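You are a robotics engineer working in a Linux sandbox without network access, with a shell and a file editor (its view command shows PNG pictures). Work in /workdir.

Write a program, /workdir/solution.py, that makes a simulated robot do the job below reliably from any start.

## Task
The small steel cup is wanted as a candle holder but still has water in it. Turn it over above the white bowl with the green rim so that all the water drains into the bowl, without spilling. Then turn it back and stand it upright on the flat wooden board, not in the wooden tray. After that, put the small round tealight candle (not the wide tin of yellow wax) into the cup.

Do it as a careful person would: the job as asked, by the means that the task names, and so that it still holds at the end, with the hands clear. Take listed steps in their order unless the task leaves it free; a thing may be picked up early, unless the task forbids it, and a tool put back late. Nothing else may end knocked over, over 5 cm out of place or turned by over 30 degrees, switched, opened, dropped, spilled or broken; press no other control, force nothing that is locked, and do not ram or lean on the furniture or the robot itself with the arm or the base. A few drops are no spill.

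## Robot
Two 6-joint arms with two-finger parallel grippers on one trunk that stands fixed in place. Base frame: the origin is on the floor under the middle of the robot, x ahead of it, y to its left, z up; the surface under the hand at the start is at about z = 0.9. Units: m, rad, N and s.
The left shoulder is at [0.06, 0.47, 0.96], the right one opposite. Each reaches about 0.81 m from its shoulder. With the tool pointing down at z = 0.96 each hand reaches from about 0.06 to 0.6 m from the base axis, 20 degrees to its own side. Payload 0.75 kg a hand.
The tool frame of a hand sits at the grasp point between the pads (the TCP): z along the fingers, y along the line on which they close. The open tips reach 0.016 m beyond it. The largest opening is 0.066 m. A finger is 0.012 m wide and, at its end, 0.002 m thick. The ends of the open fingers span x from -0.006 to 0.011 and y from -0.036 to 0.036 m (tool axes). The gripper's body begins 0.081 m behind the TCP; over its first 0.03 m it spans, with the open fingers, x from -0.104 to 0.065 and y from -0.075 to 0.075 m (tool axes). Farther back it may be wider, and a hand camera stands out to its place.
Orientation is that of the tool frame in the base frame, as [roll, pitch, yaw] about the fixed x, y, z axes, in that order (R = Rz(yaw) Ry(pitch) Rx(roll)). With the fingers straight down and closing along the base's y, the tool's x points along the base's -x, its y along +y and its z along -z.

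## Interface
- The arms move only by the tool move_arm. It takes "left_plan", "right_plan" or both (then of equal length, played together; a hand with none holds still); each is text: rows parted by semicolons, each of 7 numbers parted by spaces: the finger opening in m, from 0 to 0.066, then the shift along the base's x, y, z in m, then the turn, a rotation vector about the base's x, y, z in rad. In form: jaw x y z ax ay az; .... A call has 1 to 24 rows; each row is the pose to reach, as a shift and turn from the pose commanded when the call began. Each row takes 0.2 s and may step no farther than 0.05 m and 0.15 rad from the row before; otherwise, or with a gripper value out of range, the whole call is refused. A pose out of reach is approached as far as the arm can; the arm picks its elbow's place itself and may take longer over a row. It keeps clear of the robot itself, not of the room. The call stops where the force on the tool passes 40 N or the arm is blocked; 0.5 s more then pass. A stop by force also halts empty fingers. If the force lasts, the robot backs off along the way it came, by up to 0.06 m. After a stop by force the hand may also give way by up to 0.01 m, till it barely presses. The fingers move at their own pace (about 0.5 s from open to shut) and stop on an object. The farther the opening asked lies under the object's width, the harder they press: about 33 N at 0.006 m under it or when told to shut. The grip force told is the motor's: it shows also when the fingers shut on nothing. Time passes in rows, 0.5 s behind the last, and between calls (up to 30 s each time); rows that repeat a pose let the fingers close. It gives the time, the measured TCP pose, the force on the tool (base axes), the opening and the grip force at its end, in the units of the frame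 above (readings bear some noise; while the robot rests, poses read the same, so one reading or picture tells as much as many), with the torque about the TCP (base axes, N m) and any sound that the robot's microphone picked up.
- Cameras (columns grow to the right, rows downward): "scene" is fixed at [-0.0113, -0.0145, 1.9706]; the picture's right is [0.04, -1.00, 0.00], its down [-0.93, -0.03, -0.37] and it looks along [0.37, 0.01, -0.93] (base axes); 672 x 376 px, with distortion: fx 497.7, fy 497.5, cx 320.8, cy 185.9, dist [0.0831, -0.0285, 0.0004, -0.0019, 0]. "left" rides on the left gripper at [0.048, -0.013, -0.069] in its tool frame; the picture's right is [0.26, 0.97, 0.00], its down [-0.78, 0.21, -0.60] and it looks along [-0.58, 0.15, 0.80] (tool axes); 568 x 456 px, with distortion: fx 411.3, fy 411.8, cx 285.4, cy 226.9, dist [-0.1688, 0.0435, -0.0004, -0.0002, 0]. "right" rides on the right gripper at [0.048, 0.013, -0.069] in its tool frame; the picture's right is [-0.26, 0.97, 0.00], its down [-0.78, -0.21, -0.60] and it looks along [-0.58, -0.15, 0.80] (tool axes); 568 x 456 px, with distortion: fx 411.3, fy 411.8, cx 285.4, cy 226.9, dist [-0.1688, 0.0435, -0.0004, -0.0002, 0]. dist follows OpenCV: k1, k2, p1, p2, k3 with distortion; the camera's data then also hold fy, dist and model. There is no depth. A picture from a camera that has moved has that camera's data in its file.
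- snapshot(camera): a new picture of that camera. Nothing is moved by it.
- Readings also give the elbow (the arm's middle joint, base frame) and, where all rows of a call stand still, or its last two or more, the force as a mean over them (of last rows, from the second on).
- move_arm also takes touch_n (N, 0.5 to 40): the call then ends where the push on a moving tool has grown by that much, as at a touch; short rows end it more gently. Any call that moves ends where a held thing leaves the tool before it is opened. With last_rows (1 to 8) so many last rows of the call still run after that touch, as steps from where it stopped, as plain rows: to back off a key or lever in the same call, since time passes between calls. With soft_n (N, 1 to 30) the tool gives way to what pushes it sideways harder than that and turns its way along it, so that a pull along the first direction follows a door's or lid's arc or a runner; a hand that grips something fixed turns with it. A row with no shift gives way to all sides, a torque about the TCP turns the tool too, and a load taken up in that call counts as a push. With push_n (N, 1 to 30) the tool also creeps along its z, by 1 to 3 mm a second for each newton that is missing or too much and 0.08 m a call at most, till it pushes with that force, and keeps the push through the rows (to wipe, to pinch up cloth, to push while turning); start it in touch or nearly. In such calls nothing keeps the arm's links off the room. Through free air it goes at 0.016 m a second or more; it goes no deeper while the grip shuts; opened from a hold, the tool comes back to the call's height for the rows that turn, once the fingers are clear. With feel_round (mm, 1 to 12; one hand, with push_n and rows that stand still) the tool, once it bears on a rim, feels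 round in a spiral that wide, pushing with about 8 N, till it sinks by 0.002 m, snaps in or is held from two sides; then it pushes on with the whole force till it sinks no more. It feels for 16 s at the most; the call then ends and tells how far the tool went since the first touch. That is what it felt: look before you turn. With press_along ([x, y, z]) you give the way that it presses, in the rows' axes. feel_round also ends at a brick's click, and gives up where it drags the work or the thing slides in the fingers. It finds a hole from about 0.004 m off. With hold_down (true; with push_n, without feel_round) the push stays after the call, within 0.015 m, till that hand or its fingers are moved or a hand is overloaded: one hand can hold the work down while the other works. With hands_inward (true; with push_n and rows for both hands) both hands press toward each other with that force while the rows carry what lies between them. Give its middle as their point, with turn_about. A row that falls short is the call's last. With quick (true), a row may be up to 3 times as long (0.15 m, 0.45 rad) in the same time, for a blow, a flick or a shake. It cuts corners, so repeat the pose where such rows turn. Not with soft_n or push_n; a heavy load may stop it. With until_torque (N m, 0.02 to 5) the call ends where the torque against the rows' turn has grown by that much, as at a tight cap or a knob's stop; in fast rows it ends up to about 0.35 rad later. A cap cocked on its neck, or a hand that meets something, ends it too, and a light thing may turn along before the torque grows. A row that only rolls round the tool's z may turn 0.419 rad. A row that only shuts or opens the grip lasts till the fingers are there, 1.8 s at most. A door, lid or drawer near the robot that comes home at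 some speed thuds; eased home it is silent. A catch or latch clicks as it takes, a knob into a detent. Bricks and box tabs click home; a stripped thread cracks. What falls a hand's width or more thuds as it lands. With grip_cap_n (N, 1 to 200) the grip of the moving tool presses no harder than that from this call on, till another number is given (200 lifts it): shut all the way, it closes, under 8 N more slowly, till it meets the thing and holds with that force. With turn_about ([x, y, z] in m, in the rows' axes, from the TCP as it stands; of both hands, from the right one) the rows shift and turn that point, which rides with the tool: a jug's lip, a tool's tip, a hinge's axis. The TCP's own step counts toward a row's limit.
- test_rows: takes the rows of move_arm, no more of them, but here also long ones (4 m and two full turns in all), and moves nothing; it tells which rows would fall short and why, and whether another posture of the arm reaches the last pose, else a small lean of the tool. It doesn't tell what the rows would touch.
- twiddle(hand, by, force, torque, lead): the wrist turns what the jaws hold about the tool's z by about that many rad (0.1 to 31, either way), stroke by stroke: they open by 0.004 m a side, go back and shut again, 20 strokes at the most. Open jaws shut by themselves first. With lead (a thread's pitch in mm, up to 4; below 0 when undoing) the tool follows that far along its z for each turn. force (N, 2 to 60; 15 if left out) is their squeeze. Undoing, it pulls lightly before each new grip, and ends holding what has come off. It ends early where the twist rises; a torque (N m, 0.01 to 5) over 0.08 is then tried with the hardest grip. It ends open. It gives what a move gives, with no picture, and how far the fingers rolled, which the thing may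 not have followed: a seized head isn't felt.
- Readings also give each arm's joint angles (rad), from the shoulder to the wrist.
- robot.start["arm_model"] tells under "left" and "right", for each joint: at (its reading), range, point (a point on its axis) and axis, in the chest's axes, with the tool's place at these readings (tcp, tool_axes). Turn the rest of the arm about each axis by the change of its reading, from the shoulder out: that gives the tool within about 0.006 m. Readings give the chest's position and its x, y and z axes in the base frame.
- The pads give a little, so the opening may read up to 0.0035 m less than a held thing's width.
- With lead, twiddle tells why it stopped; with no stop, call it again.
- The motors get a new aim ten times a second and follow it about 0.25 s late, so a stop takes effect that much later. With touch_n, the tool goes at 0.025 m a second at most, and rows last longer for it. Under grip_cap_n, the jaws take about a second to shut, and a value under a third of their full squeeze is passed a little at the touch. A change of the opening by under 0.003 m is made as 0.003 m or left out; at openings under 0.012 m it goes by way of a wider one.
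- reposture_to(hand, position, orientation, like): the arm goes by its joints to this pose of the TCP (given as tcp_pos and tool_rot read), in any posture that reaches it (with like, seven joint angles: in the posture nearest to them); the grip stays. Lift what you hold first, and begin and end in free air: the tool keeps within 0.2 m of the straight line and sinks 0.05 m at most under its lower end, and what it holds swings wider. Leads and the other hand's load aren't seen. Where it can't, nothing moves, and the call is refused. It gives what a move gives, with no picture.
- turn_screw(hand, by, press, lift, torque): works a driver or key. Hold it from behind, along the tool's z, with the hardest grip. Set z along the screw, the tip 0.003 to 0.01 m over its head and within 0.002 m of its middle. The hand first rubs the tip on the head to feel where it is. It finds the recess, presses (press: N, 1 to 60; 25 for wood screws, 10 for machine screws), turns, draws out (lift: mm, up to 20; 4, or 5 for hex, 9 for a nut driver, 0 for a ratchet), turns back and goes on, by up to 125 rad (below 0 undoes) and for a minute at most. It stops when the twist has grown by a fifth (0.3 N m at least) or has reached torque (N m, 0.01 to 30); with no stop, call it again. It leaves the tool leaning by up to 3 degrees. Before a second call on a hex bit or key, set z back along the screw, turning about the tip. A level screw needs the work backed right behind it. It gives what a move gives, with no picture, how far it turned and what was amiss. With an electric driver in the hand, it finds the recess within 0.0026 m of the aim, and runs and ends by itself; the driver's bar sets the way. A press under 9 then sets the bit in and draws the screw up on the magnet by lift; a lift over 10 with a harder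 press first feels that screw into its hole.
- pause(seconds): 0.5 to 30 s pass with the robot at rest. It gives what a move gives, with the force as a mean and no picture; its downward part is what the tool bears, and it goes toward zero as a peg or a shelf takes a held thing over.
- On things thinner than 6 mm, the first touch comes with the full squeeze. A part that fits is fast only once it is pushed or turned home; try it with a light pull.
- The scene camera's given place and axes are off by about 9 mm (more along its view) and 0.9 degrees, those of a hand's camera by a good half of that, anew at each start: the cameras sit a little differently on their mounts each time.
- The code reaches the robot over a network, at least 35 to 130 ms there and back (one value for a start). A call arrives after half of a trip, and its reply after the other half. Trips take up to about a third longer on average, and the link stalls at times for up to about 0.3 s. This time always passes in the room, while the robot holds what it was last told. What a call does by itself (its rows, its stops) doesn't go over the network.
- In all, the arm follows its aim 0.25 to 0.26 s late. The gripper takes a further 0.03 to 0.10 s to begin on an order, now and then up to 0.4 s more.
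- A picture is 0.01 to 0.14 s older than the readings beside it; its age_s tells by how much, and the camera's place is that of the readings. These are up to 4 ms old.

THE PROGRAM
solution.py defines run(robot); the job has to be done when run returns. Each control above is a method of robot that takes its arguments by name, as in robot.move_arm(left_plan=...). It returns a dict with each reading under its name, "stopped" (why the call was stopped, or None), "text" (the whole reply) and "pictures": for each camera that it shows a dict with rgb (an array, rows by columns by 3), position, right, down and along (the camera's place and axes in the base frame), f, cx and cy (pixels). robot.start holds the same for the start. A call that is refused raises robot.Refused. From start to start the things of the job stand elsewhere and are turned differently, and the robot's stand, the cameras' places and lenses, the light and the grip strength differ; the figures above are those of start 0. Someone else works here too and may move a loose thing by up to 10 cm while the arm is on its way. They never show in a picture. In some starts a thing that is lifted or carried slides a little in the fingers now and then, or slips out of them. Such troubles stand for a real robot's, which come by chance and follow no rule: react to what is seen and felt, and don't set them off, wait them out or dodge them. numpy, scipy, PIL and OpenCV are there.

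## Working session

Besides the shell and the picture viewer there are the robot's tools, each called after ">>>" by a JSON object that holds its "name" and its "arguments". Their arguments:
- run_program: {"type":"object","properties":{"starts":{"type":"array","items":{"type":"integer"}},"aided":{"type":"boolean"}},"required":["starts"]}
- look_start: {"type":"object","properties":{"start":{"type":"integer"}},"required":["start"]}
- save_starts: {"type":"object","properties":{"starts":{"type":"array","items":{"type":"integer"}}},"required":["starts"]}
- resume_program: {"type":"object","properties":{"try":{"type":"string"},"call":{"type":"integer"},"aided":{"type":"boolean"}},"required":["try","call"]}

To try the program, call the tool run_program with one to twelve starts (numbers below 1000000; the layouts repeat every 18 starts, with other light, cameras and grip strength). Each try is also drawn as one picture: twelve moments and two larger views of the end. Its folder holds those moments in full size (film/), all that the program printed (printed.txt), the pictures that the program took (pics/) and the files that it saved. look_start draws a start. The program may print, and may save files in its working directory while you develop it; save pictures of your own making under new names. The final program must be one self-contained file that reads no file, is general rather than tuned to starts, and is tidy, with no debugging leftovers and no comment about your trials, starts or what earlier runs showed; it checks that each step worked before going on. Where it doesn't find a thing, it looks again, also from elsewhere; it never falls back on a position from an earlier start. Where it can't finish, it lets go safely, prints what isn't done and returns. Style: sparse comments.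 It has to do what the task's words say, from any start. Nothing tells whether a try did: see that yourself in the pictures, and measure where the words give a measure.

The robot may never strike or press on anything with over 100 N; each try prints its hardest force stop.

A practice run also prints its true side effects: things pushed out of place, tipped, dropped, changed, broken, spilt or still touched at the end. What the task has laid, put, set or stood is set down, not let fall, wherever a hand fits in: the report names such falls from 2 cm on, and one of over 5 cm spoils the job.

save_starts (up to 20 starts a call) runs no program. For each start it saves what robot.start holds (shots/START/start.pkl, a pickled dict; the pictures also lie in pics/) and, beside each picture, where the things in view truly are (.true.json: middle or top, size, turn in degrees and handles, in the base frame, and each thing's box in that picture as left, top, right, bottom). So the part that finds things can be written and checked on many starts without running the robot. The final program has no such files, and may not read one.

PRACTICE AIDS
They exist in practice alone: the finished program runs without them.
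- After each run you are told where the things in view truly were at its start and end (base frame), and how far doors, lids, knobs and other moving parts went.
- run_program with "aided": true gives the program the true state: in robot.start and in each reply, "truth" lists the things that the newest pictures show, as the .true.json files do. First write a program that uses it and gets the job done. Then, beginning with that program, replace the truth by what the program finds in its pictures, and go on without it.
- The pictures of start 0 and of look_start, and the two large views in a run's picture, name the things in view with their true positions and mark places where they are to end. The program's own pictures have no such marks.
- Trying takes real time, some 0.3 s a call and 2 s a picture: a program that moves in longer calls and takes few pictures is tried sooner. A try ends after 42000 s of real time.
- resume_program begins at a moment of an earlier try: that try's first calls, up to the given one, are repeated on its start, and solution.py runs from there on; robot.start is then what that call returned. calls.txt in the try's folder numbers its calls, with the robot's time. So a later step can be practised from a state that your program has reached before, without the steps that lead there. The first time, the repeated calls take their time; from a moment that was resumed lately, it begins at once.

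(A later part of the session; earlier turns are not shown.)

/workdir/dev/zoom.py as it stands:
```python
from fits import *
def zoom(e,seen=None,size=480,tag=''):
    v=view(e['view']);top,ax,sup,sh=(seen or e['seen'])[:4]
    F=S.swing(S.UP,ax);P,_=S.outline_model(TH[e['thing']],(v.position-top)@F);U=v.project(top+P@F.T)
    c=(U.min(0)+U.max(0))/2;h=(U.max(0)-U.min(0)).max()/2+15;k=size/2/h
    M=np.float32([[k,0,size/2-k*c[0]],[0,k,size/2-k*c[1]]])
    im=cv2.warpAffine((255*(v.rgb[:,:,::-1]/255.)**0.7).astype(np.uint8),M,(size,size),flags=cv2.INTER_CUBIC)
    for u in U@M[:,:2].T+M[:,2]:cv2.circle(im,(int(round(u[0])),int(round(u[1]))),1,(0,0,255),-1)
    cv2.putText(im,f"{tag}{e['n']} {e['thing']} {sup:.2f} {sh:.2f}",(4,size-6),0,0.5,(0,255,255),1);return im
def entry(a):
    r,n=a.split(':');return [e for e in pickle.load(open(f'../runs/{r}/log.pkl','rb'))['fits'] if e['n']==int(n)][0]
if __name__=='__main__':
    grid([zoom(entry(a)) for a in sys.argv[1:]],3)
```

```bash
cd /workdir/dev && cat parts/d_fit.py; cat best.py; ls /workdir /workdir/* | head -120
```

```text
def finger_outline(opening):
    """Points along both fingertips' outlines in the tool frame, with the edges' directions."""
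    steps = np.linspace(0, 1, 10)[None, :, None]
    points = (FINGER_EDGES[:, :1] * (1 - steps) + FINGER_EDGES[:, 1:] * steps).reshape(-1, 3) + [0, opening / 2, 0]
    along = np.repeat(FINGER_EDGES[:, 1] - FINGER_EDGES[:, 0], 10, 0)
    mirror = np.array([1, -1, 1])
    return np.r_[points * mirror, points], np.r_[along * mirror, -along]


def fit_mount(view, opening):
    """How far the camera sits from its given place, from the fingertips; the view is in tool axes."""
    bright = cv2.GaussianBlur(view.rgb.max(2).astype(np.float32), (0, 0), 0.8)
    points, along = finger_outline(opening)
    tangent = view.project(points + 0.01 * along) - view.project(points)
    normal = unit(np.c_[tangent[:, 1], -tangent[:, 0]])
    steps = np.arange(-0.017, 0.0171, 0.001)
    offsets = np.stack(np.meshgrid(steps, steps, steps[::2] * 1.2), -1).reshape(-1, 3) @ view.axes.T
    pixels = view.project(points[None] - offsets[:, None])
    tone = np.log(bright + 25)
    contrast = np.clip(sample(tone, pixels + 4 * normal) - sample(tone, pixels - 4 * normal), 0, 0.8)
    offset = offsets[contrast.mean(1).argmax()]
    for reach in (6, 3):
        across = np.arange(-reach, reach + 0.01, 0.25)
        pixels = view.project(points - offset)
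        profile = sample(bright, pixels[:, None] + across[None, :, None] * normal[:, None])
        weight = np.gradient(profile, axis=1).clip(0) ** 3 + 1e-9
        edge = pixels + ((weight * across).sum(1) / weight.sum(1))[:, None] * normal
        fit = least_squares(lambda o: ((view.project(points - o) - edge) * normal).sum(1), offset,
                            loss="cauchy", f_scale=0.7, x_scale=0.001)
        offset = fit.x
    return offset, float(np.mean(np.abs(fit.fun) < 1.2))


Sighting = namedtuple("Sighting", "top axis support shown")


def outline_model(thing, eye, both=False):
    """Edge points and their directions about the middle of a thing's top, for an eye in the same frame.

    Of the two edges of the cup's rim it has the one that mostly shows better, or `both`."""
    around = ring(112 if thing is BOWL else 56)
    tangents = np.cross(UP, around)
    taper = (thing.radius - thing.foot) / thing.height
    facing = (eye - thing.radius * around) @ -UP * taper + ((eye - thing.radius * around) * around).sum(1)
    walled = facing > 0
    radii = np.full(len(around), thing.radius)
    if thing is CUP:
        grazing = abs(eye[2]) < 0.75 * np.linalg.norm(eye)
        radii[walled | grazing] = CUP_MOUTH
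    open_to_view = walled | (eye[2] > 0.12 * np.linalg.norm(eye))
    points, directions = [(around * radii[:, None])[open_to_view]], [tangents[open_to_view]]
    if both:
        points.append(around * (thing.radius + CUP_MOUTH - radii)[:, None])
        directions.append(tangents)
    if thing is not BOWL:
        open_to_view = walled | (eye[2] + thing.height < -0.12 * np.linalg.norm(eye))
        points.append(around[open_to_view] * thing.foot - UP * thing.height)
        directions.append(tangents[open_to_view])
    reach = np.hypot(*eye[:2])
    share = (thing.radius + taper * eye[2]) / max(reach, 1e-6)
    if thing is not BOWL and abs(share) < 0.7:
        depths = np.arange(0.004, thing.height - 0.002, 0.003)[:, None]
        for angle in np.arctan2(eye[1], eye[0]) + np.arccos(share) * np.array([-1, 1]):
            out = np.array([np.cos(angle), np.sin(angle), 0])
            points.append(out * (thing.radius - taper * depths) - UP * depths)
            directions.append(np.tile(-out * taper - UP, (len(depths), 1)))
    return np.concatenate(points), np.concatenate(directions)


def spread(steps):
    return np.arange(-steps, steps + 1) / max(steps, 1)


class Outline:
    """A round thing's edges in a hand picture. A state is the middle of its top and two angles of lean.

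    The guess of the top's middle may be off by about `height` along the axis, that of the axis by about `lean`."""

    def __init__(self, view, thing, guess, axis, lean, height):
        self.view, self.thing, self.guess, self.lean, self.height = view, thing, guess, lean, height
        level = unit(np.cross(axis, guess - view.position) + 1e-7 * view.axes[:, 0])
        self.upright = np.c_[level, np.cross(axis, level), axis]
        features = colour_features(view.rgb, 1.3)
        if thing is BOWL:
            features = features[..., :1] - 0.5 * features[..., 1:].sum(-1, keepdims=True)
        self.slopes = [slope.reshape(features.shape) for slope in gradients(features)]
        self.inner = cv2.erode(view.free, np.ones((7, 7), np.uint8), borderValue=0).astype(np.float32)

    def frame(self, state):
        return turn(self.upright[:, :2] @ state[3:], 1) @ self.upright

    def model(self, state, both=False):
        return outline_model(self.thing, (self.view.position - state[:3]) @ self.frame(state), both)

    def drawn(self, state, model):
        """The model's pixels and normals; those of a rim point inward."""
        frame = self.frame(state)
        points = state[:3] + model[0] @ frame.T
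        pixels = self.view.project(points)
        tangent = unit(self.view.project(points + 0.001 * model[1] @ frame.T) - pixels)
        return pixels, np.c_[tangent[:, 1], -tangent[:, 0]]

    def contrast(self, by_col, by_row, normal_col, normal_row):
        """How much more the colour changes across an edge than along it. The bowl must be whiter inside."""
        across = by_col * normal_col + by_row * normal_row
        across = across[..., 0] if self.thing is BOWL else np.linalg.norm(across, axis=-1)
        return (across - np.linalg.norm(by_row * normal_col - by_col * normal_row, axis=-1)).clip(0)

    def candidates(self, search):
        """Slides outlines of many sizes and leans over the picture; gives the best few that differ."""
        view = self.view
        sight, distance = unit(self.guess - view.position), np.linalg.norm(self.guess - view.position)
        radius = self.thing.radius / distance * view.focal[0]
        step = int(np.clip(radius / 24, 3, 7))
        reach = int(search / distance * view.focal[0] / step) + 1
        border = reach + 150
        layers = []
        for angle in np.arange(24 if self.thing is BOWL else 12) * np.pi / 12:
            size = self.contrast(*self.slopes, np.float32(np.cos(angle)), np.float32(np.sin(angle)))
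            edge = np.where(self.inner > 0, size / (size + (0.04 if self.thing is BOWL else 0.012)), 0.3)
            edge = cv2.blur(cv2.dilate(edge.astype(np.float32), np.ones((step, step), np.uint8)), (step, step))
            layers.append(np.pad(edge[::step, ::step], border, constant_values=0.3))
        slant = 1 - (sight @ self.upright[:, 2]) ** 2
        sizes = min((self.height + search * slant) / distance, 0.24)
        scales = 1 + sizes * spread(int(sizes / 0.03) + 1)
        leans = 1.3 * self.lean * spread(round(self.lean * max(slant, 0.5 * (self.thing is CUP)) * radius / step / 1.1))
        trials = []
        for scale, tilt, roll in product(scales, leans, leans):
            state = np.r_[view.position + sight * distance * scale, tilt, roll]
            pixels, normals = self.drawn(state, self.model(state))
            kinds = np.round(np.arctan2(normals[:, 1], normals[:, 0]) / (np.pi / 12)).astype(int) % len(layers)
            cells = np.round(pixels / step).astype(int) + border - reach
            cells = np.clip(cells, 0, np.array(layers[0].shape[::-1]) - 2 * reach - 1)
            score = sum(layers[k][r:r + 2 * reach + 1, c:c + 2 * reach + 1] for k, (c, r) in zip(kinds, cells))
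            row, col = np.unravel_index(score.argmax(), score.shape)
            moved = view.ray(view.project(state[:3]) + step * np.array([col - reach, row - reach]))
            state[:3] = view.position + moved * distance * scale
            trials.append((score[row, col] / len(kinds), state))
        chosen = []
        for _, state in sorted(trials, key=lambda trial: -trial[0]):
            if all(np.linalg.norm(state[:3] - other[:3]) > 0.08 * distance * len(chosen) / 5 for other in chosen):
                chosen.append(state)
        return chosen[:5]

    def refine(self, state, spans, both=False):
        """Draws the outline to the edges within each span of pixels in turn. Gives the state, the share of
        the outline in sight that lies on edges, and the share in sight."""
        eye = self.view.position
        for span in spans:
            model = self.model(state, both)
            across = np.arange(-span, span + 0.01, 0.5)
            pixels, normals = self.drawn(state, model)
            probes = pixels[:, None] + across[None, :, None] * normals[:, None]
            slopes = [sample(slope, probes).reshape(*probes.shape[:2], -1) for slope in self.slopes]
            size = self.contrast(*slopes, *normals.T[..., None, None])
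            size = size * sample(self.inner, probes) * np.exp(-0.5 * (across / span) ** 2)
            weight = size ** 4 + 1e-20
            edge = pixels + ((weight * across).sum(1) / weight.sum(1))[:, None] * normals
            trust = size.max(1) / (size.max(1) + 0.008)

            def misfit(trial):
                off = ((self.drawn(trial, model)[0] - edge) * normals).sum(1) * trust
                rise = (trial[:3] - eye) @ self.frame(trial)[:, 2] - (self.guess - eye) @ self.upright[:, 2]
                return np.r_[off / (1 + off ** 2) ** 0.25, 2.5 * trial[3:] / self.lean, 5 * rise / self.height]
            state = least_squares(misfit, state, x_scale=[0.001] * 3 + [0.02] * 2, max_nfev=6).x
        pixels = self.drawn(state, model)[0]
        shown = sample(self.inner, pixels) > 0.5
        near = np.abs(((pixels - edge) * normals).sum(1)) < spans[-1] / 1.5
        return state, float(np.sum(trust * near * shown) / max(shown.sum(), 20)), float(shown.mean())


def fit_round(view, thing, guess, search, axis=UP, lean=0.08, height=0.015):
    """Fits a round thing to a hand picture; its top may be up to `search` beside the guess."""
    outline = Outline(view, thing, guess, axis, lean, height)
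    fits = [outline.refine(state, (12, 9, 7, 5, 3)) for state in outline.candidates(search)]
    state, support, shown = max(fits, key=lambda fit: fit[1] * fit[2] ** 0.2)
    sight = np.r_[state[:3] - view.position, 0, 0]
    if thing is CUP and -unit(sight[:3]) @ axis > 0.7:
        # From above, taking one edge of the rim for the other would put the cup a twentieth off in distance.
        fits = [outline.refine(state + share * sight, (3, 2, 1.5), True) for share in 0.05 * spread(3)]
        state = max(fits, key=lambda fit: fit[1] * fit[2] ** 0.2)[0]
    return Sighting(state[:3], outline.frame(state)[:, 2], support, shown)


def credible(seen, guess):
    expected = apart(seen.top, guess) < 0.006 and abs(seen.top[2] - guess[2]) < 0.01
    return seen.support > (0.56 if expected else 0.69) and seen.shown > 0.14 and abs(seen.top[2] - guess[2]) < 0.03


def fit_loose(view, thing, place):
    """A sighting of a thing that stands, lies or stands on its head near a place on a surface, or None."""
    sightings = []
    for axis in [UP] if thing is BOWL else [UP, -UP, *ring(16)]:
        rise = thing.height / 2 if axis[2] else thing.radius
        guess = place + rise * UP + thing.height / 2 * axis
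        seen = fit_round(view, thing, guess, 0.03, axis, lean=0.08 if axis[2] else 0.15, height=0.012)
        lowest = round_points(thing, seen.top, seen.axis)[:, 2].min()
        if seen.support > 0.7 and seen.shown > 0.5 and abs(lowest - place[2]) < 0.016:
            sightings.append(seen)
            if axis is UP and seen.support > 0.82:
                break
    return max(sightings, key=lambda seen: seen.support * seen.shown ** 0.2, default=None)


def wax_shows(view, rim, up):
    """Whether the tealight lies in the cup: the wall mirrors its wax, but is dark around the cup's bare floor."""
    guess = rim - 0.028 * up
    seen = fit_round(view, TEALIGHT, guess, 0.006, up, lean=0.05, height=0.006)
    around = ring(24) @ swing(UP, up).T
    beyond = around[around @ (rim - view.position) > 0]
    face = np.concatenate([radius * around for radius in (0.005, 0.009, 0.013)])
    wall = np.concatenate([0.026 * beyond + rise * up for rise in (0.002, 0.006, 0.01)])
    tone = colour_features(view.rgb, 1.5)[..., 0]
    face, wall = (np.median(sample(tone, view.project(seen.top + part))) for part in (face, wall))
    return credible(seen, guess) and wall - face > -0.5
from zoom import *
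ims=[]
for a in sys.argv[1:]:
    r,ns=a.split(':');F=pickle.load(open(f'../runs/{r}/log.pkl','rb'))['fits']
    for n in ns.split(','):
        ims.append(zoom(max([e for e in F if e['n']==int(n)],key=lambda e:e['seen'][2]),size=340,tag=r.split('start')[1]+' '))
grid(ims,5)
/workdir/solution.py

/workdir:
dev
pics
runs
shots
solution.py
start0

/workdir/dev:
best.py
brief.py
build.sh
d_fit_old.txt
d_fit_old2.txt
devlog.py
ed.py
exp_look.py
exp_pour.py
exp_resc.py
exp_slip.py
exp_wick.py
fing.py
fing2.py
fing3.py
fits.py
geo.py
inject.py
logmont.py
mkexp.sh
mkinj.py
mont.py
parts
parts_v1
rect.py
show.sh
sol.py
t_b.py
t_board.py
t_bowl.py
t_c.py
t_chart.py
t_chart2.py
t_chg.py
t_choice.py
t_dim.py
t_fit.py
t_hand.py
t_in.py
t_ins.py
t_lie.py
t_moved.py
t_one.py
t_pert.py
t_plan.py
t_reach.py
t_reach2.py
t_rim.py
t_scene.py
t_side.py
t_tea.py
t_tea2.py
t_tmp.py
t_wax.py
t_wick.py
t_wide.py
wet.py
zoom.py

/workdir/pics:

/workdir/runs:
002_start0
003_start1
003_start10
003_start13
003_start14
003_start15
003_start3
003_start7
003_start9
005_start0
005_start4
006_start3
007_start3
008_start11
008_start3
009_start11
010_start11
011_start11
012_start11
013_start11
013_start3
014_start3
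015_start3
016_start11
016_start2
017_start11
017_start2
018_start4
018_start5
018_start6
018_start8
019_start8
020_start8
021_start8
022_start8
023_start8
024_start8
025_start0
025_start1
025_start10
025_start3
025_start7
025_start9
026_start12
026_start13
026_start14
026_start15
```

```bash
cd /workdir/dev && cat parts/e_kin.py parts/f_room.py parts/g_arm.py
```

```text
# ---------------------------------------------------------------- the arm's geometry

def tool_axes(heading, pitch, roll=0.0):
    """The tool pointing along a heading, pitched down from level and rolled about its own z."""
    return turn(UP, heading) @ turn([0, 1, 0], np.pi / 2 + pitch) @ turn(UP, roll)


def swing(start, end):
    """The least turn that takes one direction to another."""
    normal = np.cross(start, end)
    return turn(unit(normal), np.arctan2(np.linalg.norm(normal), start @ end))


def ahead_of(axes):
    return unit(np.cross(axes[:, 1], UP))


def eased(count):
    share = np.arange(1, count + 1) / count
    return share * share * (3 - 2 * share)


JOINT_RANGE = np.array([[-2.4, -0.1, 0.5, -2.8, 0.25, -2.8], [2.4, 2.7, 2.6, 2.8, 2.0, 2.8]])
SPAN = 0.585


class Linkage:
    """Elbow-up kinematics. Joints: heading, upper arm's rise, elbow's bend, forearm roll, wrist bend, hand roll."""

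    def __init__(self, model, chest):
        points = np.array(model["point"])
        self.shoulder = points[1] + np.round(chest, 2)
        self.upper = np.linalg.norm(points[3] - points[1])
        self.fore = np.linalg.norm(points[5] - points[3])
        self.hand = np.linalg.norm(np.array(model["tcp"]) - points[5])

    def heading(self, point):
        return np.arctan2(point[1] - self.shoulder[1], point[0] - self.shoulder[0])

    def joints(self, position, axes):
        wrist = position - self.hand * axes[:, 2] - self.shoulder
        span = np.clip(np.linalg.norm(wrist), 0.05, self.upper + self.fore - 1e-6)
        heading = np.arctan2(wrist[1], wrist[0])
        bend = np.arccos((span ** 2 - self.upper ** 2 - self.fore ** 2) / (2 * self.upper * self.fore))
        rise = np.arctan2(wrist[2], np.hypot(*wrist[:2]))
        rise += np.arctan2(self.fore * np.sin(bend), self.upper + self.fore * np.cos(bend))
        m = tool_axes(heading, bend - rise).T @ axes
        return np.array([heading, rise, bend, np.arctan2(m[1, 2], m[0, 2]),
                         np.arccos(np.clip(m[2, 2], -1, 1)), np.arctan2(m[2, 1], -m[2, 0])])

    def strain(self, position, axes):
        """0 for an easy posture, 1 at the end of a joint's range, infinite beyond."""
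        joints = self.joints(position, axes)
        slack = np.minimum(joints - JOINT_RANGE[0], JOINT_RANGE[1] - joints).min()
        return np.inf if slack < 0 else max(1 - slack / 0.3, 0) ** 2

    def within_reach(self, position, axes):
        """The position, drawn in on its level as far as the arm's length demands."""
        wrist = position - self.hand * axes[:, 2] - self.shoulder
        excess = np.hypot(*wrist[:2]) - np.sqrt(max(SPAN ** 2 - wrist[2] ** 2, 0.01))
        return position - max(excess, 0) * unit(wrist * [1, 1, 0])

    def links(self, joints):
        """Elbow, wrist, TCP and the tool's axes."""
        heading, rise, bend, twist, flex, roll = joints
        forearm = tool_axes(heading, bend - rise)
        elbow = self.shoulder + self.upper * tool_axes(heading, -rise)[:, 2]
        wrist = elbow + self.fore * forearm[:, 2]
        axes = forearm @ turn(UP, twist) @ turn([0, 1, 0], flex) @ turn(UP, roll)
        return elbow, wrist, wrist + self.hand * axes[:, 2], axes


def block(xs, ys, zs):
    """Points over a box, about 0.025 apart."""
    spans = [np.linspace(a, b, int(np.ceil(abs(b - a) / 0.025)) + 1) for a, b in (xs, ys, zs)]
    return np.stack(np.meshgrid(*spans), -1).reshape(-1, 3)


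def finger(opening, side):
    back = np.repeat(np.linspace(0, 0.097, 11), 4)
    half = np.tile([-1, 1, -1, 1], 11) * (0.005 + 0.2 * back)
    thick = np.tile([0, 0, 1, 1], 11) * (0.0015 + 0.42 * back)
    return np.c_[0.004 + half, side * (opening / 2 + thick), 0.016 - back]


HAND_BODY = (block((-0.04, 0.04), (-0.078, 0.078), (-0.111, -0.081)),
             block((-0.115, -0.03), (-0.025, 0.025), (-0.15, -0.081)),
             block((0.04, 0.074), (-0.033, 0.033), (-0.099, -0.063)),
             np.concatenate([0.045 * ring(8) - UP * back for back in (0.13, 0.165, 0.2, 0.235)]))


def hand_parts(opening):
    """Convex parts of the hand as points in the tool frame."""
    return (finger(opening, -1), finger(opening, 1)) + HAND_BODY


def round_points(thing, top, axis=UP):
    across = unit(np.cross(axis, [0.1, 1, 0]))
    around = ring(12)[:, :2] @ [across, np.cross(axis, across)]
    return np.r_[top + thing.radius * around, top + thing.foot * around - thing.height * axis]


# The point of the tool that is brought onto a thing's axis, and how far under the thing's top.
GRIPS = {CUP: (np.array([0.003, 0, 0.002]), 0.020), TEALIGHT: (np.array([0.0045, 0, 0.016]), 0.011)}
FLATTEST = {CUP: 0.7, TEALIGHT: 0.98}  # the least pitch at which the hand clears the table


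class Held:
    """A thing in the fingers: its top and axis in the tool frame, and the tool's axes for setting it down.

    These keep it upright, or so nearly that it settles on its foot. Failing that, they lay it crosswise."""

    def __init__(self, thing, top, axis):
        self.thing, self.top, self.axis = thing, top, axis
        self.pitch = np.arctan2(-axis[2], -axis[0])
        self.stands = 0.2 < self.pitch < 2.2
        if self.stands:
            self.stance = tool_axes(0, max(self.pitch, FLATTEST[thing]))
        else:
            level = self.pitch + 1.45 if axis[0] < 0 else self.pitch % (2 * np.pi) - 1.45
            self.stance = tool_axes(np.pi / 2, np.clip(level, FLATTEST[thing], 2.25))

    def pose(self, top, heading):
        axes = turn(UP, heading) @ self.stance
        return top - axes @ self.top, axes

    def points(self):
        return round_points(self.thing, self.top, self.axis)

    def secure(self):
        pad, planned = GRIPS[self.thing]
        depth = (self.top - pad) @ self.axis
        return 0.3 * planned < depth < 1.7 * planned and np.linalg.norm(self.top - depth * self.axis - pad) < 0.01


# ---------------------------------------------------------------- what stands in the way

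def board_margin(board, points):
    """How far inside the board's edges the points lie."""
    local = (points[..., :2] - board.top[:2]) @ turn(UP, board.yaw)[:2, :2]
    return (BOARD_SIZE / 2 - np.abs(local)).min(-1)


def distance_to(mask):
    """How far each cell is outside the mask; below zero inside it."""
    outside, inside = (cv2.distanceTransform(part.astype(np.uint8), cv2.DIST_L2, 5) for part in (~mask, mask))
    return (outside - inside) * CELL


class Room:
    """Where the things of the job are, and how far each spot of the map is from the clutter around them."""

    def __init__(self):
        self.tops = {}
        self.board = None
        self.origin = MAP[0, 0]
        self.bare = self.low = self.tall = None

    def chart(self, view):
        table, things = find_clutter(view)
        known = board_margin(self.board, MAP) > -0.012
        for thing, top in self.tops.items():
            known |= np.linalg.norm(MAP - top[:2], axis=-1) < thing.radius + 0.025
        things &= ~known
        self.origin = MAP[0, 0]
        self.bare = distance_to(~table | things)
        self.low = distance_to(opened(things, 5))
        self.tall = distance_to(opened(things & (MAP_X > BACK)[:, None], 11))

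    def shift(self, by):
        self.tops = {thing: top + by for thing, top in self.tops.items()}
        self.board = Board(self.board.top + by, self.board.yaw)
        self.origin = self.origin + by[:2]

    def floor(self, point):
        return np.r_[point[:2], self.board.top[2] if board_margin(self.board, point) > 0 else TABLE]

    def inside(self, point, vessel):
        return vessel in self.tops and apart(point, self.tops[vessel]) < vessel.radius

    def lookup(self, chart, points):
        cells = (points[:, :2] - self.origin) / CELL
        return ndimage.map_coordinates(chart, cells.T, order=0, mode="nearest")

    def gaps(self, points, without):
        """For each obstacle, how far the points are beside it and above it."""
        layers = [(np.zeros(len(points)), TABLE),
                  (-board_margin(self.board, points), self.board.top[2]),
                  (self.lookup(self.low, points), TABLE + 0.06),
                  (self.lookup(self.tall, points), TABLE + 0.35)]
        layers += [(np.linalg.norm((points - top)[:, :2], axis=1) - thing.radius, top[2])
                   for thing, top in self.tops.items() if thing not in without]
        return np.array([beside for beside, _ in layers]), np.array([points[:, 2] - top for _, top in layers])

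    def crowding(self, points, *without):
        """From 0 with room to spare to over 1 at a touch; the table and the board don't count."""
        clear = np.maximum(*self.gaps(points, without))[2:].min()
        return max(1 - clear / 0.035, 0) ** 2

    def headroom(self, points, margin, *without):
        """The least height of the points over anything that is within `margin` of them sideways."""
        beside, above = self.gaps(points, without)
        return above[beside < margin].min()


# ---------------------------------------------------------------- moving an arm

CARRY = 1.04
BRISK, GENTLE, SLOW = 0.2, 0.11, 0.045
BALL = np.r_[ring(8), [UP, -UP]]


class Arm:
    """Moves by joint paths, aiming each joint past its goal by what friction holds back."""

    def __init__(self, robot, side):
        self.robot, self.side = robot, side
        self.linkage = Linkage(robot.start["arm_model"][side], robot.start["chest position"])
        self.read(robot.start)
        self.aim = self.joints.copy()
        self.learnt = np.zeros((2, 6))
        self.mount = np.zeros(3)
        self.window = 1 if side == "left" else -1  # the side of the tool's y on which the camera sees past a load
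        self.jaw = OPEN
        self.held = None
        self.source = None  # where the held thing's top was, and the heading from which it was taken

    def read(self, reply):
        self.position = np.array(reply[self.side + "_tcp_pos"], float)
        self.axes = Rotation.from_euler("xyz", reply[self.side + "_tool_rot"]).as_matrix()
        self.width = float(reply[self.side + "_grip_width"])
        self.joints = self.linkage.joints(self.position, self.axes)

    def friction(self, joints):
        """Reading minus aim of each joint while it rises and while it falls."""
        lever = apart(self.linkage.links(joints)[1], self.linkage.shoulder)
        return np.array([[-0.003, -0.072 * lever, 0.003, -0.004, -0.010, -0.005],
                         [0.003, 0.008, 0.021, 0.004, 0.005, 0.005]])

    def resting_aim(self):
        """The aim under which no joint creeps."""
        return self.joints - (self.friction(self.joints) + self.learnt).mean(0)

    def send(self, aims, **options):
        poses = [self.linkage.links(self.aim)[2:] + (self.aim,)]
        for aim in aims:
            (before, was, last), (position, axes) = poses[-1], self.linkage.links(aim)[2:]
            parts = int(max(np.linalg.norm(position - before) / 0.047, np.linalg.norm(rotvec(axes @ was.T)) / 0.14)) + 1
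            for step in np.linspace(last, aim, parts + 1)[1:]:
                poses.append(self.linkage.links(step)[2:] + (step,))
        for first in range(0, len(poses) - 1, 24):
            (origin, base, _), *part = poses[first:first + 25]
            rows = [np.r_[self.jaw, position - origin, rotvec(axes @ base.T)] for position, axes, _ in part]
            plan = "; ".join(" ".join(f"{value:.5f}" for value in row) for row in rows)
            reply = self.robot.move_arm(**{self.side + "_plan": plan}, **options)
            self.read(reply)
            self.aim = part[-1][2]
            if reply["stopped"]:
                self.aim = self.resting_aim()
                raise Trouble(f"the {self.side} arm {reply['stopped']}")
            if self.held and self.empty():
                raise Trouble(f"the {self.held.thing.name} is not in the fingers")

    def follow(self, path, learn=True):
        at, lag = self.joints, self.joints - self.aim
        sense = np.zeros(6)
        aims = []
        for joints in path:
            moved = np.abs(joints - at) > 0.0015
            sense = np.where(moved, np.sign(joints - at), sense)
            at = np.where(moved, joints, at)
            rising, falling = self.friction(joints) + self.learnt
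            lag = np.where(sense > 0, rising, np.where(sense < 0, falling, lag))
            aims.append(joints - lag)
        self.send(aims)
        if learn:
            found = np.clip(self.joints - self.aim - self.friction(self.joints), -0.025, 0.025)
            self.learnt = np.where([sense > 0, sense < 0], found, self.learnt)

    def line(self, start, end, speed):
        shift, spin = end[0] - start[0], rotvec(end[1] @ start[1].T)
        seconds = 1.5 * max(np.linalg.norm(shift) / speed, np.linalg.norm(spin) / min(5 * speed, 0.65))
        poses = [(start[0] + share * shift, turn(spin, share) @ start[1]) for share in eased(int(seconds / 0.2) + 2)]
        path = np.array([self.linkage.joints(self.linkage.within_reach(*pose), pose[1]) for pose in poses])
        if np.abs(np.diff(path[:, 5])).max() > np.pi:  # the hand has to roll the long way round
            path[:, 5] = np.linspace(path[0, 5], path[-1, 5], len(path))
        return list(path)

    def move(self, *poses, speed=BRISK, within=None):
        """Goes straight from pose to pose, and corrects until it is `within` that distance of the last."""
        path = []
        for start, end in zip(((self.position, self.axes),) + poses, poses):
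            leg = self.line(start, end, speed)
            if path and len(path) + len(leg) > 22:
                self.follow(path)
                path = []
            path += leg
        self.follow(path)
        goal = self.linkage.links(path[-1])[2]
        for _ in range(3):
            if within is None or np.linalg.norm(self.position - goal) < within:
                break
            self.follow(path[-1:])
        if np.linalg.norm(self.position - goal) > 0.03:
            raise Trouble(f"the {self.side} arm is held back")

    def travel(self, position, axes, speed=BRISK, within=None):
        """Goes to a pose, above everything low on the table."""
        poses = [(position, axes)]
        if apart(position, self.position) > 0.03:
            if position[2] < CARRY - 0.012:
                poses.insert(0, (np.r_[position[:2], CARRY], axes))
            if self.position[2] < CARRY - 0.012:
                poses.insert(0, (np.r_[self.position[:2], CARRY], self.axes))
        self.move(*poses, speed=speed, within=within)

    def lower(self, depth):
        """Sinks in small steps until the hand stays behind its aim; tells whether it does."""
        start, axes = self.position, self.axes
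        for drop in np.arange(0.005, depth + 0.005, 0.005):
            self.follow([self.linkage.joints(start - UP * (drop - back), axes) for back in (0.0025, 0)], learn=False)
            if self.position[2] > start[2] - drop + 0.0045:
                return True
        return False

    def grip(self, opening, force=200):
        self.held = None
        if opening != self.jaw or abs(opening - self.width) > 0.003:
            if np.abs(self.resting_aim() - self.aim).max() > 0.003:
                self.send([self.resting_aim()])
            self.jaw = opening
            self.send([self.aim], grip_cap_n=force)

    def empty(self):
        return self.width < 0.008

    def park(self, speed):
        """Rests above its own side of the table, keeping a load upright; tells whether it had to move."""
        home = self.linkage.shoulder + [0.24, 0, 0.2], tool_axes(0, np.pi / 2)
        if self.held:
            home = np.r_[self.linkage.shoulder[:2] * [1, 0.8] + [0.26, 0], CARRY], self.held.stance
        if np.linalg.norm(self.position - home[0]) < 0.03:
            return False
        self.travel(*home, speed=speed)
        return True

    def points(self, position, axes, opening, held=None):
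        """The hand, what it holds and the forearm's underside at a pose."""
        elbow, wrist = self.linkage.links(self.linkage.joints(position, axes))[:2]
        hand = np.concatenate(hand_parts(opening) + ((held.points(),) if held else ()))
        return np.r_[position + hand @ axes.T, np.linspace(wrist, elbow, 8) - 0.04 * UP]

    def hide_from(self, view):
        elbow, wrist = self.linkage.links(self.joints)[:2]
        for part in hand_parts(self.width) + ((self.held.points(),) if self.held else ()):
            view.hide(((self.position + part @ self.axes.T)[:, None] + 0.015 * BALL).reshape(-1, 3))
        for a, b in ((self.linkage.shoulder, elbow), (elbow, wrist)):
            view.hide(np.r_[a + 0.06 * BALL, b + 0.06 * BALL])

    def picture(self):
        return View(self.robot.snapshot(camera=self.side)["pictures"][self.side])

    def calibrate(self):
        view = self.picture()
        view.position, view.axes = (view.position - self.position) @ self.axes, self.axes.T @ view.axes
        offset, share = fit_mount(view, self.width)
        if share > 0.5:
            self.mount = offset
        return share > 0.5

    def view(self):
        view = self.picture()
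        view.position = view.position + self.axes @ self.mount
        for side in (-1, 1):
            view.hide(self.position + finger(self.width, side) @ self.axes.T)
        return view

    def look(self, thing, guess, search, axis=UP, **spread):
        """A sighting of the thing near the guess, or None."""
        view = self.view()
        if self.held:
            view.hide(self.position + (self.held.points()[:, None] + 0.0015 * BALL).reshape(-1, 3) @ self.axes.T)
        seen = fit_round(view, thing, guess, search, axis, **spread)
        return seen if credible(seen, guess) else None

    def check_hold(self):
        """Measures how the thing lies in the fingers, where it may have slid or swung."""
        held, view, closing = self.held, self.view(), self.axes[:, 1]
        top, axis = self.position + self.axes @ held.top, self.axes @ held.axis
        # The tealight is too squat for its lean to show.
        sightings = [fit_round(view, held.thing, top, 0.014, axis, lean=0.15 if held.thing is CUP else 0.03)]
        if held.thing is CUP and sightings[0].support < 0.8:
            pad = self.position + self.axes @ GRIPS[held.thing][0]
            for swung in (turn(closing, angle) for angle in 0.6 * spread(2)):
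                sightings.append(fit_round(view, held.thing, pad + swung @ (top - pad) - 0.008 * UP, 0.022, swung @ axis))
        sightings = [seen for seen in sightings if credible(seen, top)
                     and abs((seen.top - self.position) @ closing) < 0.006 and abs(seen.axis @ closing) < 0.2]
        if sightings:
            seen = max(sightings, key=lambda seen: seen.support - 4 * np.linalg.norm(seen.top - top))
            axis = seen.axis if seen.axis @ axis < np.cos(0.09) else axis
            self.held = Held(held.thing, (seen.top - self.position) @ self.axes, axis @ self.axes)

    def levelled(self, point, up):
        """Where a point truly is, given how the upright shows: the hand's readings leave out some lean."""
        return self.position + swing(up, UP) @ (point - self.position)
```

```bash
cd /workdir/dev && cat parts/h_plan.py; sed -n 1,250p parts/i_job.py
```

```text
# ---------------------------------------------------------------- planning

SLEWS = np.radians([0, 15, -15, 30, -30, 45, -45, 60, -60])
POUR_TILTS = np.radians(np.arange(0, 161, 10))

Choice = namedtuple("Choice", "cost value")
NO_CHOICE = Choice(np.inf, None)


def cheapest(choices):
    return min(choices, key=lambda choice: choice.cost, default=NO_CHOICE)


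def planned_hold(thing, pitch):
    stance = tool_axes(0, pitch)
    pad, depth = GRIPS[thing]
    return Held(thing, pad + depth * UP @ stance, UP @ stance)


def approach(thing, top, axes, up=UP, fallen=False):
    """TCP positions for a far look, a near look, just before the grasp and at the grasp."""
    if fallen:
        grasp = top - thing.height / 2 * up - axes @ [0.003, 0, 0.016 - 0.2 * thing.height]
        return tuple(grasp + axes @ back for back in ([0.02, 0, -0.1], [0.01, 0, -0.068], [0, 0, -0.042], [0, 0, 0]))
    pad, depth = GRIPS[thing]
    grasp = top - depth * up - axes @ pad
    if thing is CUP:
        return top + axes @ [0.015, 0, -0.08], top + axes @ [0.012, 0, -0.04], grasp - 0.024 * ahead_of(axes), grasp
    return top + axes @ [0.02, 0, -0.085], top + axes @ [0, 0, -0.045], grasp + 0.014 * up, grasp


def best_heading(arm, room, held, top):
    """The heading from which the hand best takes or leaves a thing at this top."""
    choices = []
    for slew in SLEWS:
        heading = arm.linkage.heading(top) + slew
        position, axes = held.pose(top, heading)
        stops = approach(held.thing, top, axes)[1:3] + (position,)
        cost = max(arm.linkage.strain(stop, axes) for stop in stops) + 0.5 * slew ** 2
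        if cost < cheapest(choices).cost:
            points = np.concatenate([arm.points(stop, axes, OPEN) for stop in stops[1:]])
            choices.append(Choice(cost + 4 * room.crowding(points, held.thing), heading))
    return cheapest(choices)


def pour_poses(arm, room, held, side, slew, drift):
    """Tool poses that tip the cup toward `side` of the fingers, low over the bowl, or None if out of reach.

    Tipping swings the tool round; all but the share `drift` of that is undone, to spare the wrist."""
    bowl = room.tops[BOWL]
    toward = turn(UP, side)[:, 0]
    lip = held.top + CUP.radius * toward @ held.stance
    poses = []
    for tilt in POUR_TILTS:
        tipped = turn(np.cross(UP, toward), tilt) @ held.stance
        heading = turn(UP, arm.linkage.heading(bowl) + slew - (1 - drift) * np.arctan2(tipped[1, 2], tipped[0, 2]))
        axes = heading @ tipped
        # Water may run back along the wall, so the cup's foot has to be over the bowl as well as its lip.
        lead = np.interp(tilt, np.radians([90, 135]), [0.018, -0.012])
        position = bowl + lead * heading @ toward - axes @ lip
        position[2] += bowl[2] + 0.012 - (position + held.points() @ axes.T)[:, 2].min()
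        position[2] += max(0.022 - room.headroom(arm.points(position, axes, 2 * CUP.radius), 0.02, CUP), 0)
        if arm.linkage.strain(position, axes) == np.inf:
            return None
        poses.append((position, axes))
    heights = np.array([position[2] for position, _ in poses])
    heights = np.maximum(heights, ndimage.gaussian_filter1d(heights, 1, mode="nearest"))
    return [(np.r_[position[:2], height], axes) for (position, axes), height in zip(poses, heights)]


def bowl_lookout(arm, room, axes):
    """The pose from which the hand's camera sees the bowl beside the cup."""
    return np.r_[room.tops[BOWL][:2], CARRY] - 0.075 * ahead_of(axes) - 0.083 * arm.window * axes[:, 1], axes


def best_pour(arm, room, held):
    if not held.secure():
        return NO_CHOICE
    choices = []
    for sense, side, slew, drift in product((1, -1), np.radians([45, 58, 70]), np.radians([0, 14, 28]), (0.2, 0.45, 0.7)):
        way = (-sense * side, sense * slew, drift)
        poses = pour_poses(arm, room, held, *way)
        if poses is None:
            continue
        jump = np.abs(np.diff([arm.linkage.joints(*pose) for pose in poses], axis=0)).max()
        fall = np.mean([position[2] for position, _ in poses[5:10]]) - room.tops[BOWL][2] - 0.05
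        poses.append(bowl_lookout(arm, room, poses[0][1]))
        cost = max(arm.linkage.strain(*pose) for pose in poses) + 4 * max(jump - 0.25, 0) + 30 * fall
        cost += 2 * (side - 0.9) ** 2 - 0.3 * drift
        if jump < 0.6 and cost < cheapest(choices).cost:
            points = np.concatenate([arm.points(*pose, 2 * CUP.radius) for pose in poses[::2] + poses[-1:]])
            choices.append(Choice(cost + 4 * room.crowding(points, CUP, BOWL), way))
    return cheapest(choices)


def distances(spots, point):
    return np.linalg.norm((spots - point)[:, :2], axis=1)


def best_spot(arm, room, held, spots, costs, spacing, later=lambda top: 0):
    """The top position and heading for setting the held thing down on one of the spots."""
    best, costs = NO_CHOICE, costs.copy()
    while costs.min() < best.cost:
        index = costs.argmin()
        top = spots[index] + held.thing.height * UP
        way = best_heading(arm, room, held, top)
        if costs[index] + way.cost < best.cost:
            best = cheapest([best, Choice(costs[index] + way.cost + later(top), (top, way.value))])
        costs[distances(spots, top) < spacing] = np.inf
    return best


def board_spot(arm, room, held, filler):
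    """A place well inside the board's edges that the arm `filler` reaches from above."""
    grid = np.array([[x, y, 0] for x in np.linspace(-0.07, 0.07, 11) for y in np.linspace(-0.028, 0.028, 5)])
    spots = room.board.top + grid @ turn(UP, room.board.yaw).T
    beyond = np.maximum(distances(spots, filler.linkage.shoulder) - 0.49, 0)
    return best_spot(arm, room, held, spots, 60 * beyond + 1.2 * ((grid[:, :2] / [0.07, 0.035]) ** 2).sum(1), 0.01)


def free_spot(arm, room, held, start, later=lambda top: 0):
    """A bare place on the table or the board for leaving the thing for a while, not far from `start`."""
    spots = np.array([[x, y, TABLE] for x in np.arange(0.2, 0.56, 0.012) for y in np.arange(-0.42, 0.43, 0.012)])
    margin = board_margin(room.board, spots)
    spots[margin > 0, 2] += BOARD_HEIGHT
    space = np.where(margin > 0, margin, np.minimum(room.lookup(room.bare, spots), -margin))
    for thing, top in room.tops.items():
        if thing is not held.thing:
            space = np.minimum(space, distances(spots, top) - thing.radius)
    space -= held.thing.radius
    costs = 2 * distances(spots, start) + 3 * np.maximum(1 - space / 0.045, 0) ** 2
    return best_spot(arm, room, held, spots, np.where(space > 0.012, costs, np.inf), 0.028, later)


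def best_insertion(arm, room, held):
    """The heading for bringing the tealight into the cup; a leaning hand gets in less deep."""
    way = best_heading(arm, room, held, room.tops[CUP] + 0.025 * UP)
    return Choice(way.cost + 2 * abs(held.pitch - np.pi / 2), way.value)



def best_outlook(arm, room, thing, top):
    """The tool's axes for looking down on a thing with this top."""
    choices = []
    for pitch, slew in product(np.radians([90, 80, 72, 60]), SLEWS):
        axes = tool_axes(arm.linkage.heading(top) + slew, pitch)
        position = top + axes @ [0, 0, -0.042]
        cost = arm.linkage.strain(position, axes) + 0.5 * slew ** 2 + 2 * (np.pi / 2 - pitch)
        if cost < cheapest(choices).cost:
            choices.append(Choice(cost + 4 * room.crowding(arm.points(position, axes, OPEN), thing), (arm, axes)))
    return cheapest(choices)


def best_rescue(arm, room, thing, axis):
    """The tool's axes for taking a fallen thing so that it can be set down as nearly upright as may be."""
    top, bowl, choices = room.tops[thing], room.tops[BOWL], []
    slopes = np.linspace(-0.8, 0.8, 20)
    for x, y, side in product(slopes, slopes, (1, -1)):
        along = unit(np.array([x, y, -1]))
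        closing = side * unit(np.cross(along, axis))
        axes = np.c_[np.cross(closing, along), closing, along]
        *_, before, grasp = approach(thing, top, axes, axis, fallen=True)
        held = Held(thing, (top - grasp) @ axes, axis @ axes)
        cost = max(arm.linkage.strain(stop, axes) for stop in (before, grasp, grasp + 0.025 * UP))
        cost += 3 * (1 - (held.stance @ held.axis)[2]) + 6 * closing[2] ** 2 + x * x + y * y
        if cost < cheapest(choices).cost:
            points = arm.points(grasp, axes, OPEN)
            beyond = distances(points, bowl) - (BOWL.radius - 0.004)
            wedged = np.min([beyond, 0.03 - beyond, bowl[2] - points[:, 2]], 0).max()
            if wedged < 0.008 and room.headroom(points, 0.003, thing, BOWL) > 0.002:
                cost += 300 * max(wedged, 0) + 4 * room.crowding(points, thing, BOWL)
                choices.append(Choice(cost, (arm, thing, axes, 0)))
    return cheapest(choices)


# ---------------------------------------------------------------- the job

PITCHES = {CUP: np.radians([45, 50, 55, 60, 68]), TEALIGHT: np.radians([90, 80, 72])}
GRIP_FORCE = {CUP: 200, TEALIGHT: 12}
WIDE = 0.055  # how far a hand may find a thing from where the scene camera showed it
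AT_REST = {"lean": 0.04, "height": 0.006}  # how far a fallen thing may seem to shift between two looks
REGRIP_COST = 2.5
PATIENCE = 10


class Job:
    def __init__(self, robot):
        self.robot = robot
        self.arms = [Arm(robot, "left"), Arm(robot, "right")]
        self.room = Room()
        self.shift = np.zeros(3)  # from where the scene camera shows things to where the hands find them
        self.doubt = np.zeros(3)  # a further shift, large and so far seen only once
        self.first_view = self.board_view = None
        self.certain = set()  # things that a hand has seen from close by
        self.upset = {}  # the axes of fallen things; None for one that has yet to be looked at
        self.full, self.spilt = True, False
        self.todo = [self.prepare, self.empty_cup, self.stand_cup, self.insert_tealight, self.confirm]

    def other(self, arm):
        return self.arms[arm is self.arms[0]]

    def holder(self, thing):
        return next((arm for arm in self.arms if arm.held and arm.held.thing is thing), None)

    def nearest(self, point):
        return min(self.arms, key=lambda arm: apart(arm.linkage.shoulder, point))

    def pace(self, arm):
        return GENTLE if arm.held and self.empty_cup in self.todo else BRISK

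    # Looking

    def scene(self):
        view = View(self.robot.snapshot(camera="scene")["pictures"]["scene"], fixed=True)
        view.position = view.position + self.shift
        for arm in self.arms:
            arm.hide_from(view)
        return view

    def views(self):
        """The scene camera's view with the hands out of the way, then views from the free hands."""
        for arm in self.arms:
            arm.park(self.pace(arm))
        yield self.scene()
        for arm in self.arms:
            for heading in () if arm.held else (0.9, 0.45, 1.3, 0.0):
                axes = tool_axes(-arm.window * heading, np.pi / 2)
                arm.move((arm.linkage.shoulder + 0.3 * ahead_of(axes) + 0.2 * UP, axes))
                yield arm.view()
            arm.park(self.pace(arm))

    def stray(self, thing):
        """How far from its last place a thing is looked for."""
        return 0.3 if thing in self.certain else np.inf

    def notice(self, view, thing, within):
        """Notes where the thing shows standing in the view, if `within` that distance of its last place."""
        room = self.room
        if thing is Board:
            if self.board_lies(view):
                return True
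            board = find_board(view, 1 if view.fixed else 3) if within == np.inf else None
            if board:
                room.board, self.board_view = board, view if view.fixed else None
            return board is not None
        if view.fixed and thing in self.upset:
            return False
        tops = []
        for top in find_round(view, thing):
            raised = top + BOARD_HEIGHT * (view.position - top) / (view.position[2] - top[2])
            top = raised if room.board and board_margin(room.board, raised) > 0 else top
            if not any(room.inside(top, vessel) for vessel in (BOWL, CUP) if vessel.radius > thing.radius):
                if view.fixed or fit_round(view, thing, top, 0.01).support > 0.72:
                    tops.append(top)
        for reach in (min(within, 0.03), min(within, 0.13), within):
            for top in tops:
                if reach == np.inf or thing in room.tops and apart(top, room.tops[thing]) < reach:
                    room.tops[thing] = top
                    self.upset.pop(thing, None)
                    return True
        return False

    def inspect(self, view, thing):
        """Has a hand look closely where the thing was, and wherever else the scene camera's view suggests."""
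        if not view.fixed or thing not in self.room.tops or self.first_view is None:
            return False
        self.first_view.position, last = view.position, self.room.tops[thing]
        hints = sorted(find_round(view, thing) + find_arrivals(self.first_view, view, thing), key=lambda p: apart(p, last))
        hints.insert(sum(apart(hint, last) < 0.05 for hint in hints), last)
        places = []
        for hint in hints:
            if apart(hint, last) < self.stray(thing) and all(apart(hint, place) > 0.025 for place in places):
                places.append(self.room.floor(hint))
        return any(self.look_down(thing, place) for place in places[:6])

    def look_down(self, thing, place):
        way = cheapest(best_outlook(arm, self.room, thing, place + 0.05 * UP) for arm in self.arms if not arm.held)
        if way.value is None:
            return False
        arm, axes = way.value
        self.other(arm).park(self.pace(self.other(arm)))
        arm.travel(place + 0.055 * UP + axes @ [0.02, 0, -0.085], axes)
        first = fit_loose(arm.view(), thing, place)
        if first is None or thing is TEALIGHT and self.room.inside(first.top, CUP):
            return False
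        # A flat ring, like the edge of the water, can pass for the thing, but not from two sides.
        arm.move((arm.position - 0.06 * ahead_of(axes), axes))
        seen = arm.look(thing, first.top, 0.01, first.axis, **AT_REST)
        if seen is None or seen.support < 0.66 or np.linalg.norm(seen.top - first.top) > 0.008:
            return False
        self.settle(thing, seen)
        return True

    def settle(self, thing, seen):
        """Notes where and how a hand has seen a thing come to rest."""
        in_bowl = thing is not BOWL and self.room.inside(seen.top, BOWL)
        self.room.tops[thing], self.upset[thing] = seen.top, seen.axis
        if seen.axis[2] > np.cos(0.25) and not in_bowl:
            del self.upset[thing]
        elif thing is CUP and self.full and not in_bowl:
            self.spilt = True

    def survey(self, *wanted):
        """Makes sure where the things are that no hand holds, and that they stand."""
        view = self.scene()
        missing = [thing for thing in wanted if not self.holder(thing) and not self.notice(view, thing, 0.03)]
        for view in self.views() if missing else ():
            missing = [thing for thing in missing if not self.notice(view, thing, self.stray(thing))]
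            missing = [thing for thing in missing if not self.inspect(view, thing)]
            if not missing:
                break
        if missing:
            self.upset = {thing: axis for thing, axis in self.upset.items() if thing not in missing}
            raise Trouble("can't find the " + " or the ".join(getattr(thing, "name", "board") for thing in missing))
        for thing in wanted:
            self.stand_up(thing)

    def missed(self, thing):
        self.upset[thing] = None
        return Trouble(f"the {thing.name} is not where it was")

    def register(self, thing, top):
        """Notes where a hand has seen the thing. Unless it may have been moved, all the rest is shifted along."""
        by = np.r_[(top - self.room.tops[thing])[:2], 0]
        if thing not in self.upset and (np.linalg.norm(by) < 0.028 or apart(by, self.doubt) < 0.018):
            self.shift, self.doubt = self.shift + by, np.zeros(3)
            self.room.shift(by)
        else:
            self.doubt = by
        self.room.tops[thing] = np.r_[top[:2], self.room.tops[thing][2]]
        self.certain.add(thing)

    def board_lies(self, view):
        """Whether the board's grain and edges show where they did."""
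        if not view.fixed or self.board_view is None:
            return False
        self.board_view.position = view.position
        return likeness(self.board_view, view, board_margin(self.room.board, MAP) > -0.01) > 0.4

    def cup_stands(self):
        self.survey(Board, CUP)
        return not self.holder(CUP) and board_margin(self.room.board, self.room.tops[CUP]) > CUP.radius

    def tealight_inside(self, arm):
        """Looks into the standing cup with a free hand."""
        rim, up = self.room.tops[CUP], UP
        way = best_outlook(arm, self.room, CUP, rim)
        if way.value is None:
            raise Trouble("the cup is out of reach")
        axes = way.value[1]
        for search, back in ((WIDE, [0.015, 0, -0.075]), (0.015, [-0.004, 0, -0.042])):
            arm.travel(rim + axes @ back, axes, speed=GENTLE)
            arm.grip(OPEN)
            seen = arm.look(CUP, rim, search, up)
            if seen is None or seen.axis[2] < np.cos(0.25):
                raise self.missed(CUP)
            rim, up = seen.top, unit(up + seen.axis)
        self.room.tops[CUP] = rim
        return wax_shows(arm.view(), rim, up)

    # Taking and leaving

    def close_in(self, arm, thing, level):
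        """Brings the open fingers before the thing, look by look; gives its top, its axis and the tool's axes."""
        top, rest, fallen = self.room.tops[thing], self.upset.get(thing, UP), thing in self.upset
        up, axes, leeway = rest, level, AT_REST if fallen else {}
        arm.travel(approach(thing, top, axes, up, fallen)[0], axes)
        for search in (WIDE, 0.02, 0.02, 0.02, 0.02):
            seen = arm.look(thing, top, search, up, **leeway)
            if seen is None:
                raise self.missed(thing)
            settled = search < WIDE and np.linalg.norm(seen.top - top) < 0.007
            top, up = seen.top, unit(up + seen.axis)
            axes = swing(rest, up) @ level
            near, before = approach(thing, top, axes, up, fallen)[1:3]
            if settled:
                arm.move((before, axes), speed=SLOW, within=0.003)
                seen = arm.look(thing, top, 0.012, up, **leeway)
                if seen and np.linalg.norm(seen.top - top) < 0.012:
                    return seen.top, up, axes
            arm.move((near, axes), speed=GENTLE, within=0.004)
        raise Trouble(f"the {thing.name} can't be made out")

    def pick(self, arm, thing, stance, heading):
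        arm.grip(OPEN)
        top, up, axes = self.close_in(arm, thing, turn(UP, heading) @ stance)
        self.register(thing, top)
        before, grasp = approach(thing, top, axes, up, thing in self.upset)[2:]
        if abs((before - arm.position) @ axes[:, 1]) > (0.0015 if thing is CUP else 0.003):
            arm.move((before, axes), speed=SLOW, within=0.002)
        arm.move((grasp, axes), speed=SLOW, within=0.002)
        arm.grip(0, GRIP_FORCE[thing])
        if not 1.5 * thing.radius < arm.width < 2.2 * thing.radius:
            arm.grip(OPEN)
            raise Trouble(f"the fingers did not close on the {thing.name}")
        arm.held, arm.source = Held(thing, (top - arm.position) @ arm.axes, up @ arm.axes), (top, heading)
        del self.room.tops[thing]
        arm.move((arm.position + 0.025 * UP, axes), speed=SLOW)
        arm.check_hold()
        if thing not in self.upset and not arm.held.secure():
            self.set_down(arm, top, heading)
            raise Trouble(f"the {thing.name} did not sit well in the fingers")

    def set_down(self, arm, top, heading):
        far = apart(top, arm.position + arm.axes @ arm.held.top) > 0.03
        above = np.r_[top[:2], CARRY + 0.015 if far else top[2] + 0.035]
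        arm.travel(*arm.held.pose(above, heading), speed=self.pace(arm))
        arm.check_hold()
        arm.move(arm.held.pose(top + 0.018 * UP, heading), speed=0.7 * GENTLE, within=0.004)
        if board_margin(self.room.board, top) > 0 and self.board_view and not self.board_lies(self.scene()):
            raise Trouble("the board has been moved")
        pitch = arm.held.pitch
        arm.check_hold()
        held = arm.held
        if abs(held.pitch - pitch) > 0.1:
            arm.move(held.pose(top + 0.018 * UP, heading), speed=0.7 * GENTLE, within=0.004)
        if not arm.lower(0.055):
            raise Trouble(f"nothing bears the {held.thing.name}")
        thing, axes, axis = held.thing, arm.axes, arm.axes @ held.axis
        up = UP if held.stands else axis * [1, 1, 0]
        top = self.room.tops[thing] = arm.position + axes @ held.top + thing.height * (unit(up) - axis)
        arm.grip(OPEN)
        near, before = approach(thing, top, axes, up, not held.stands)[1:3]
```

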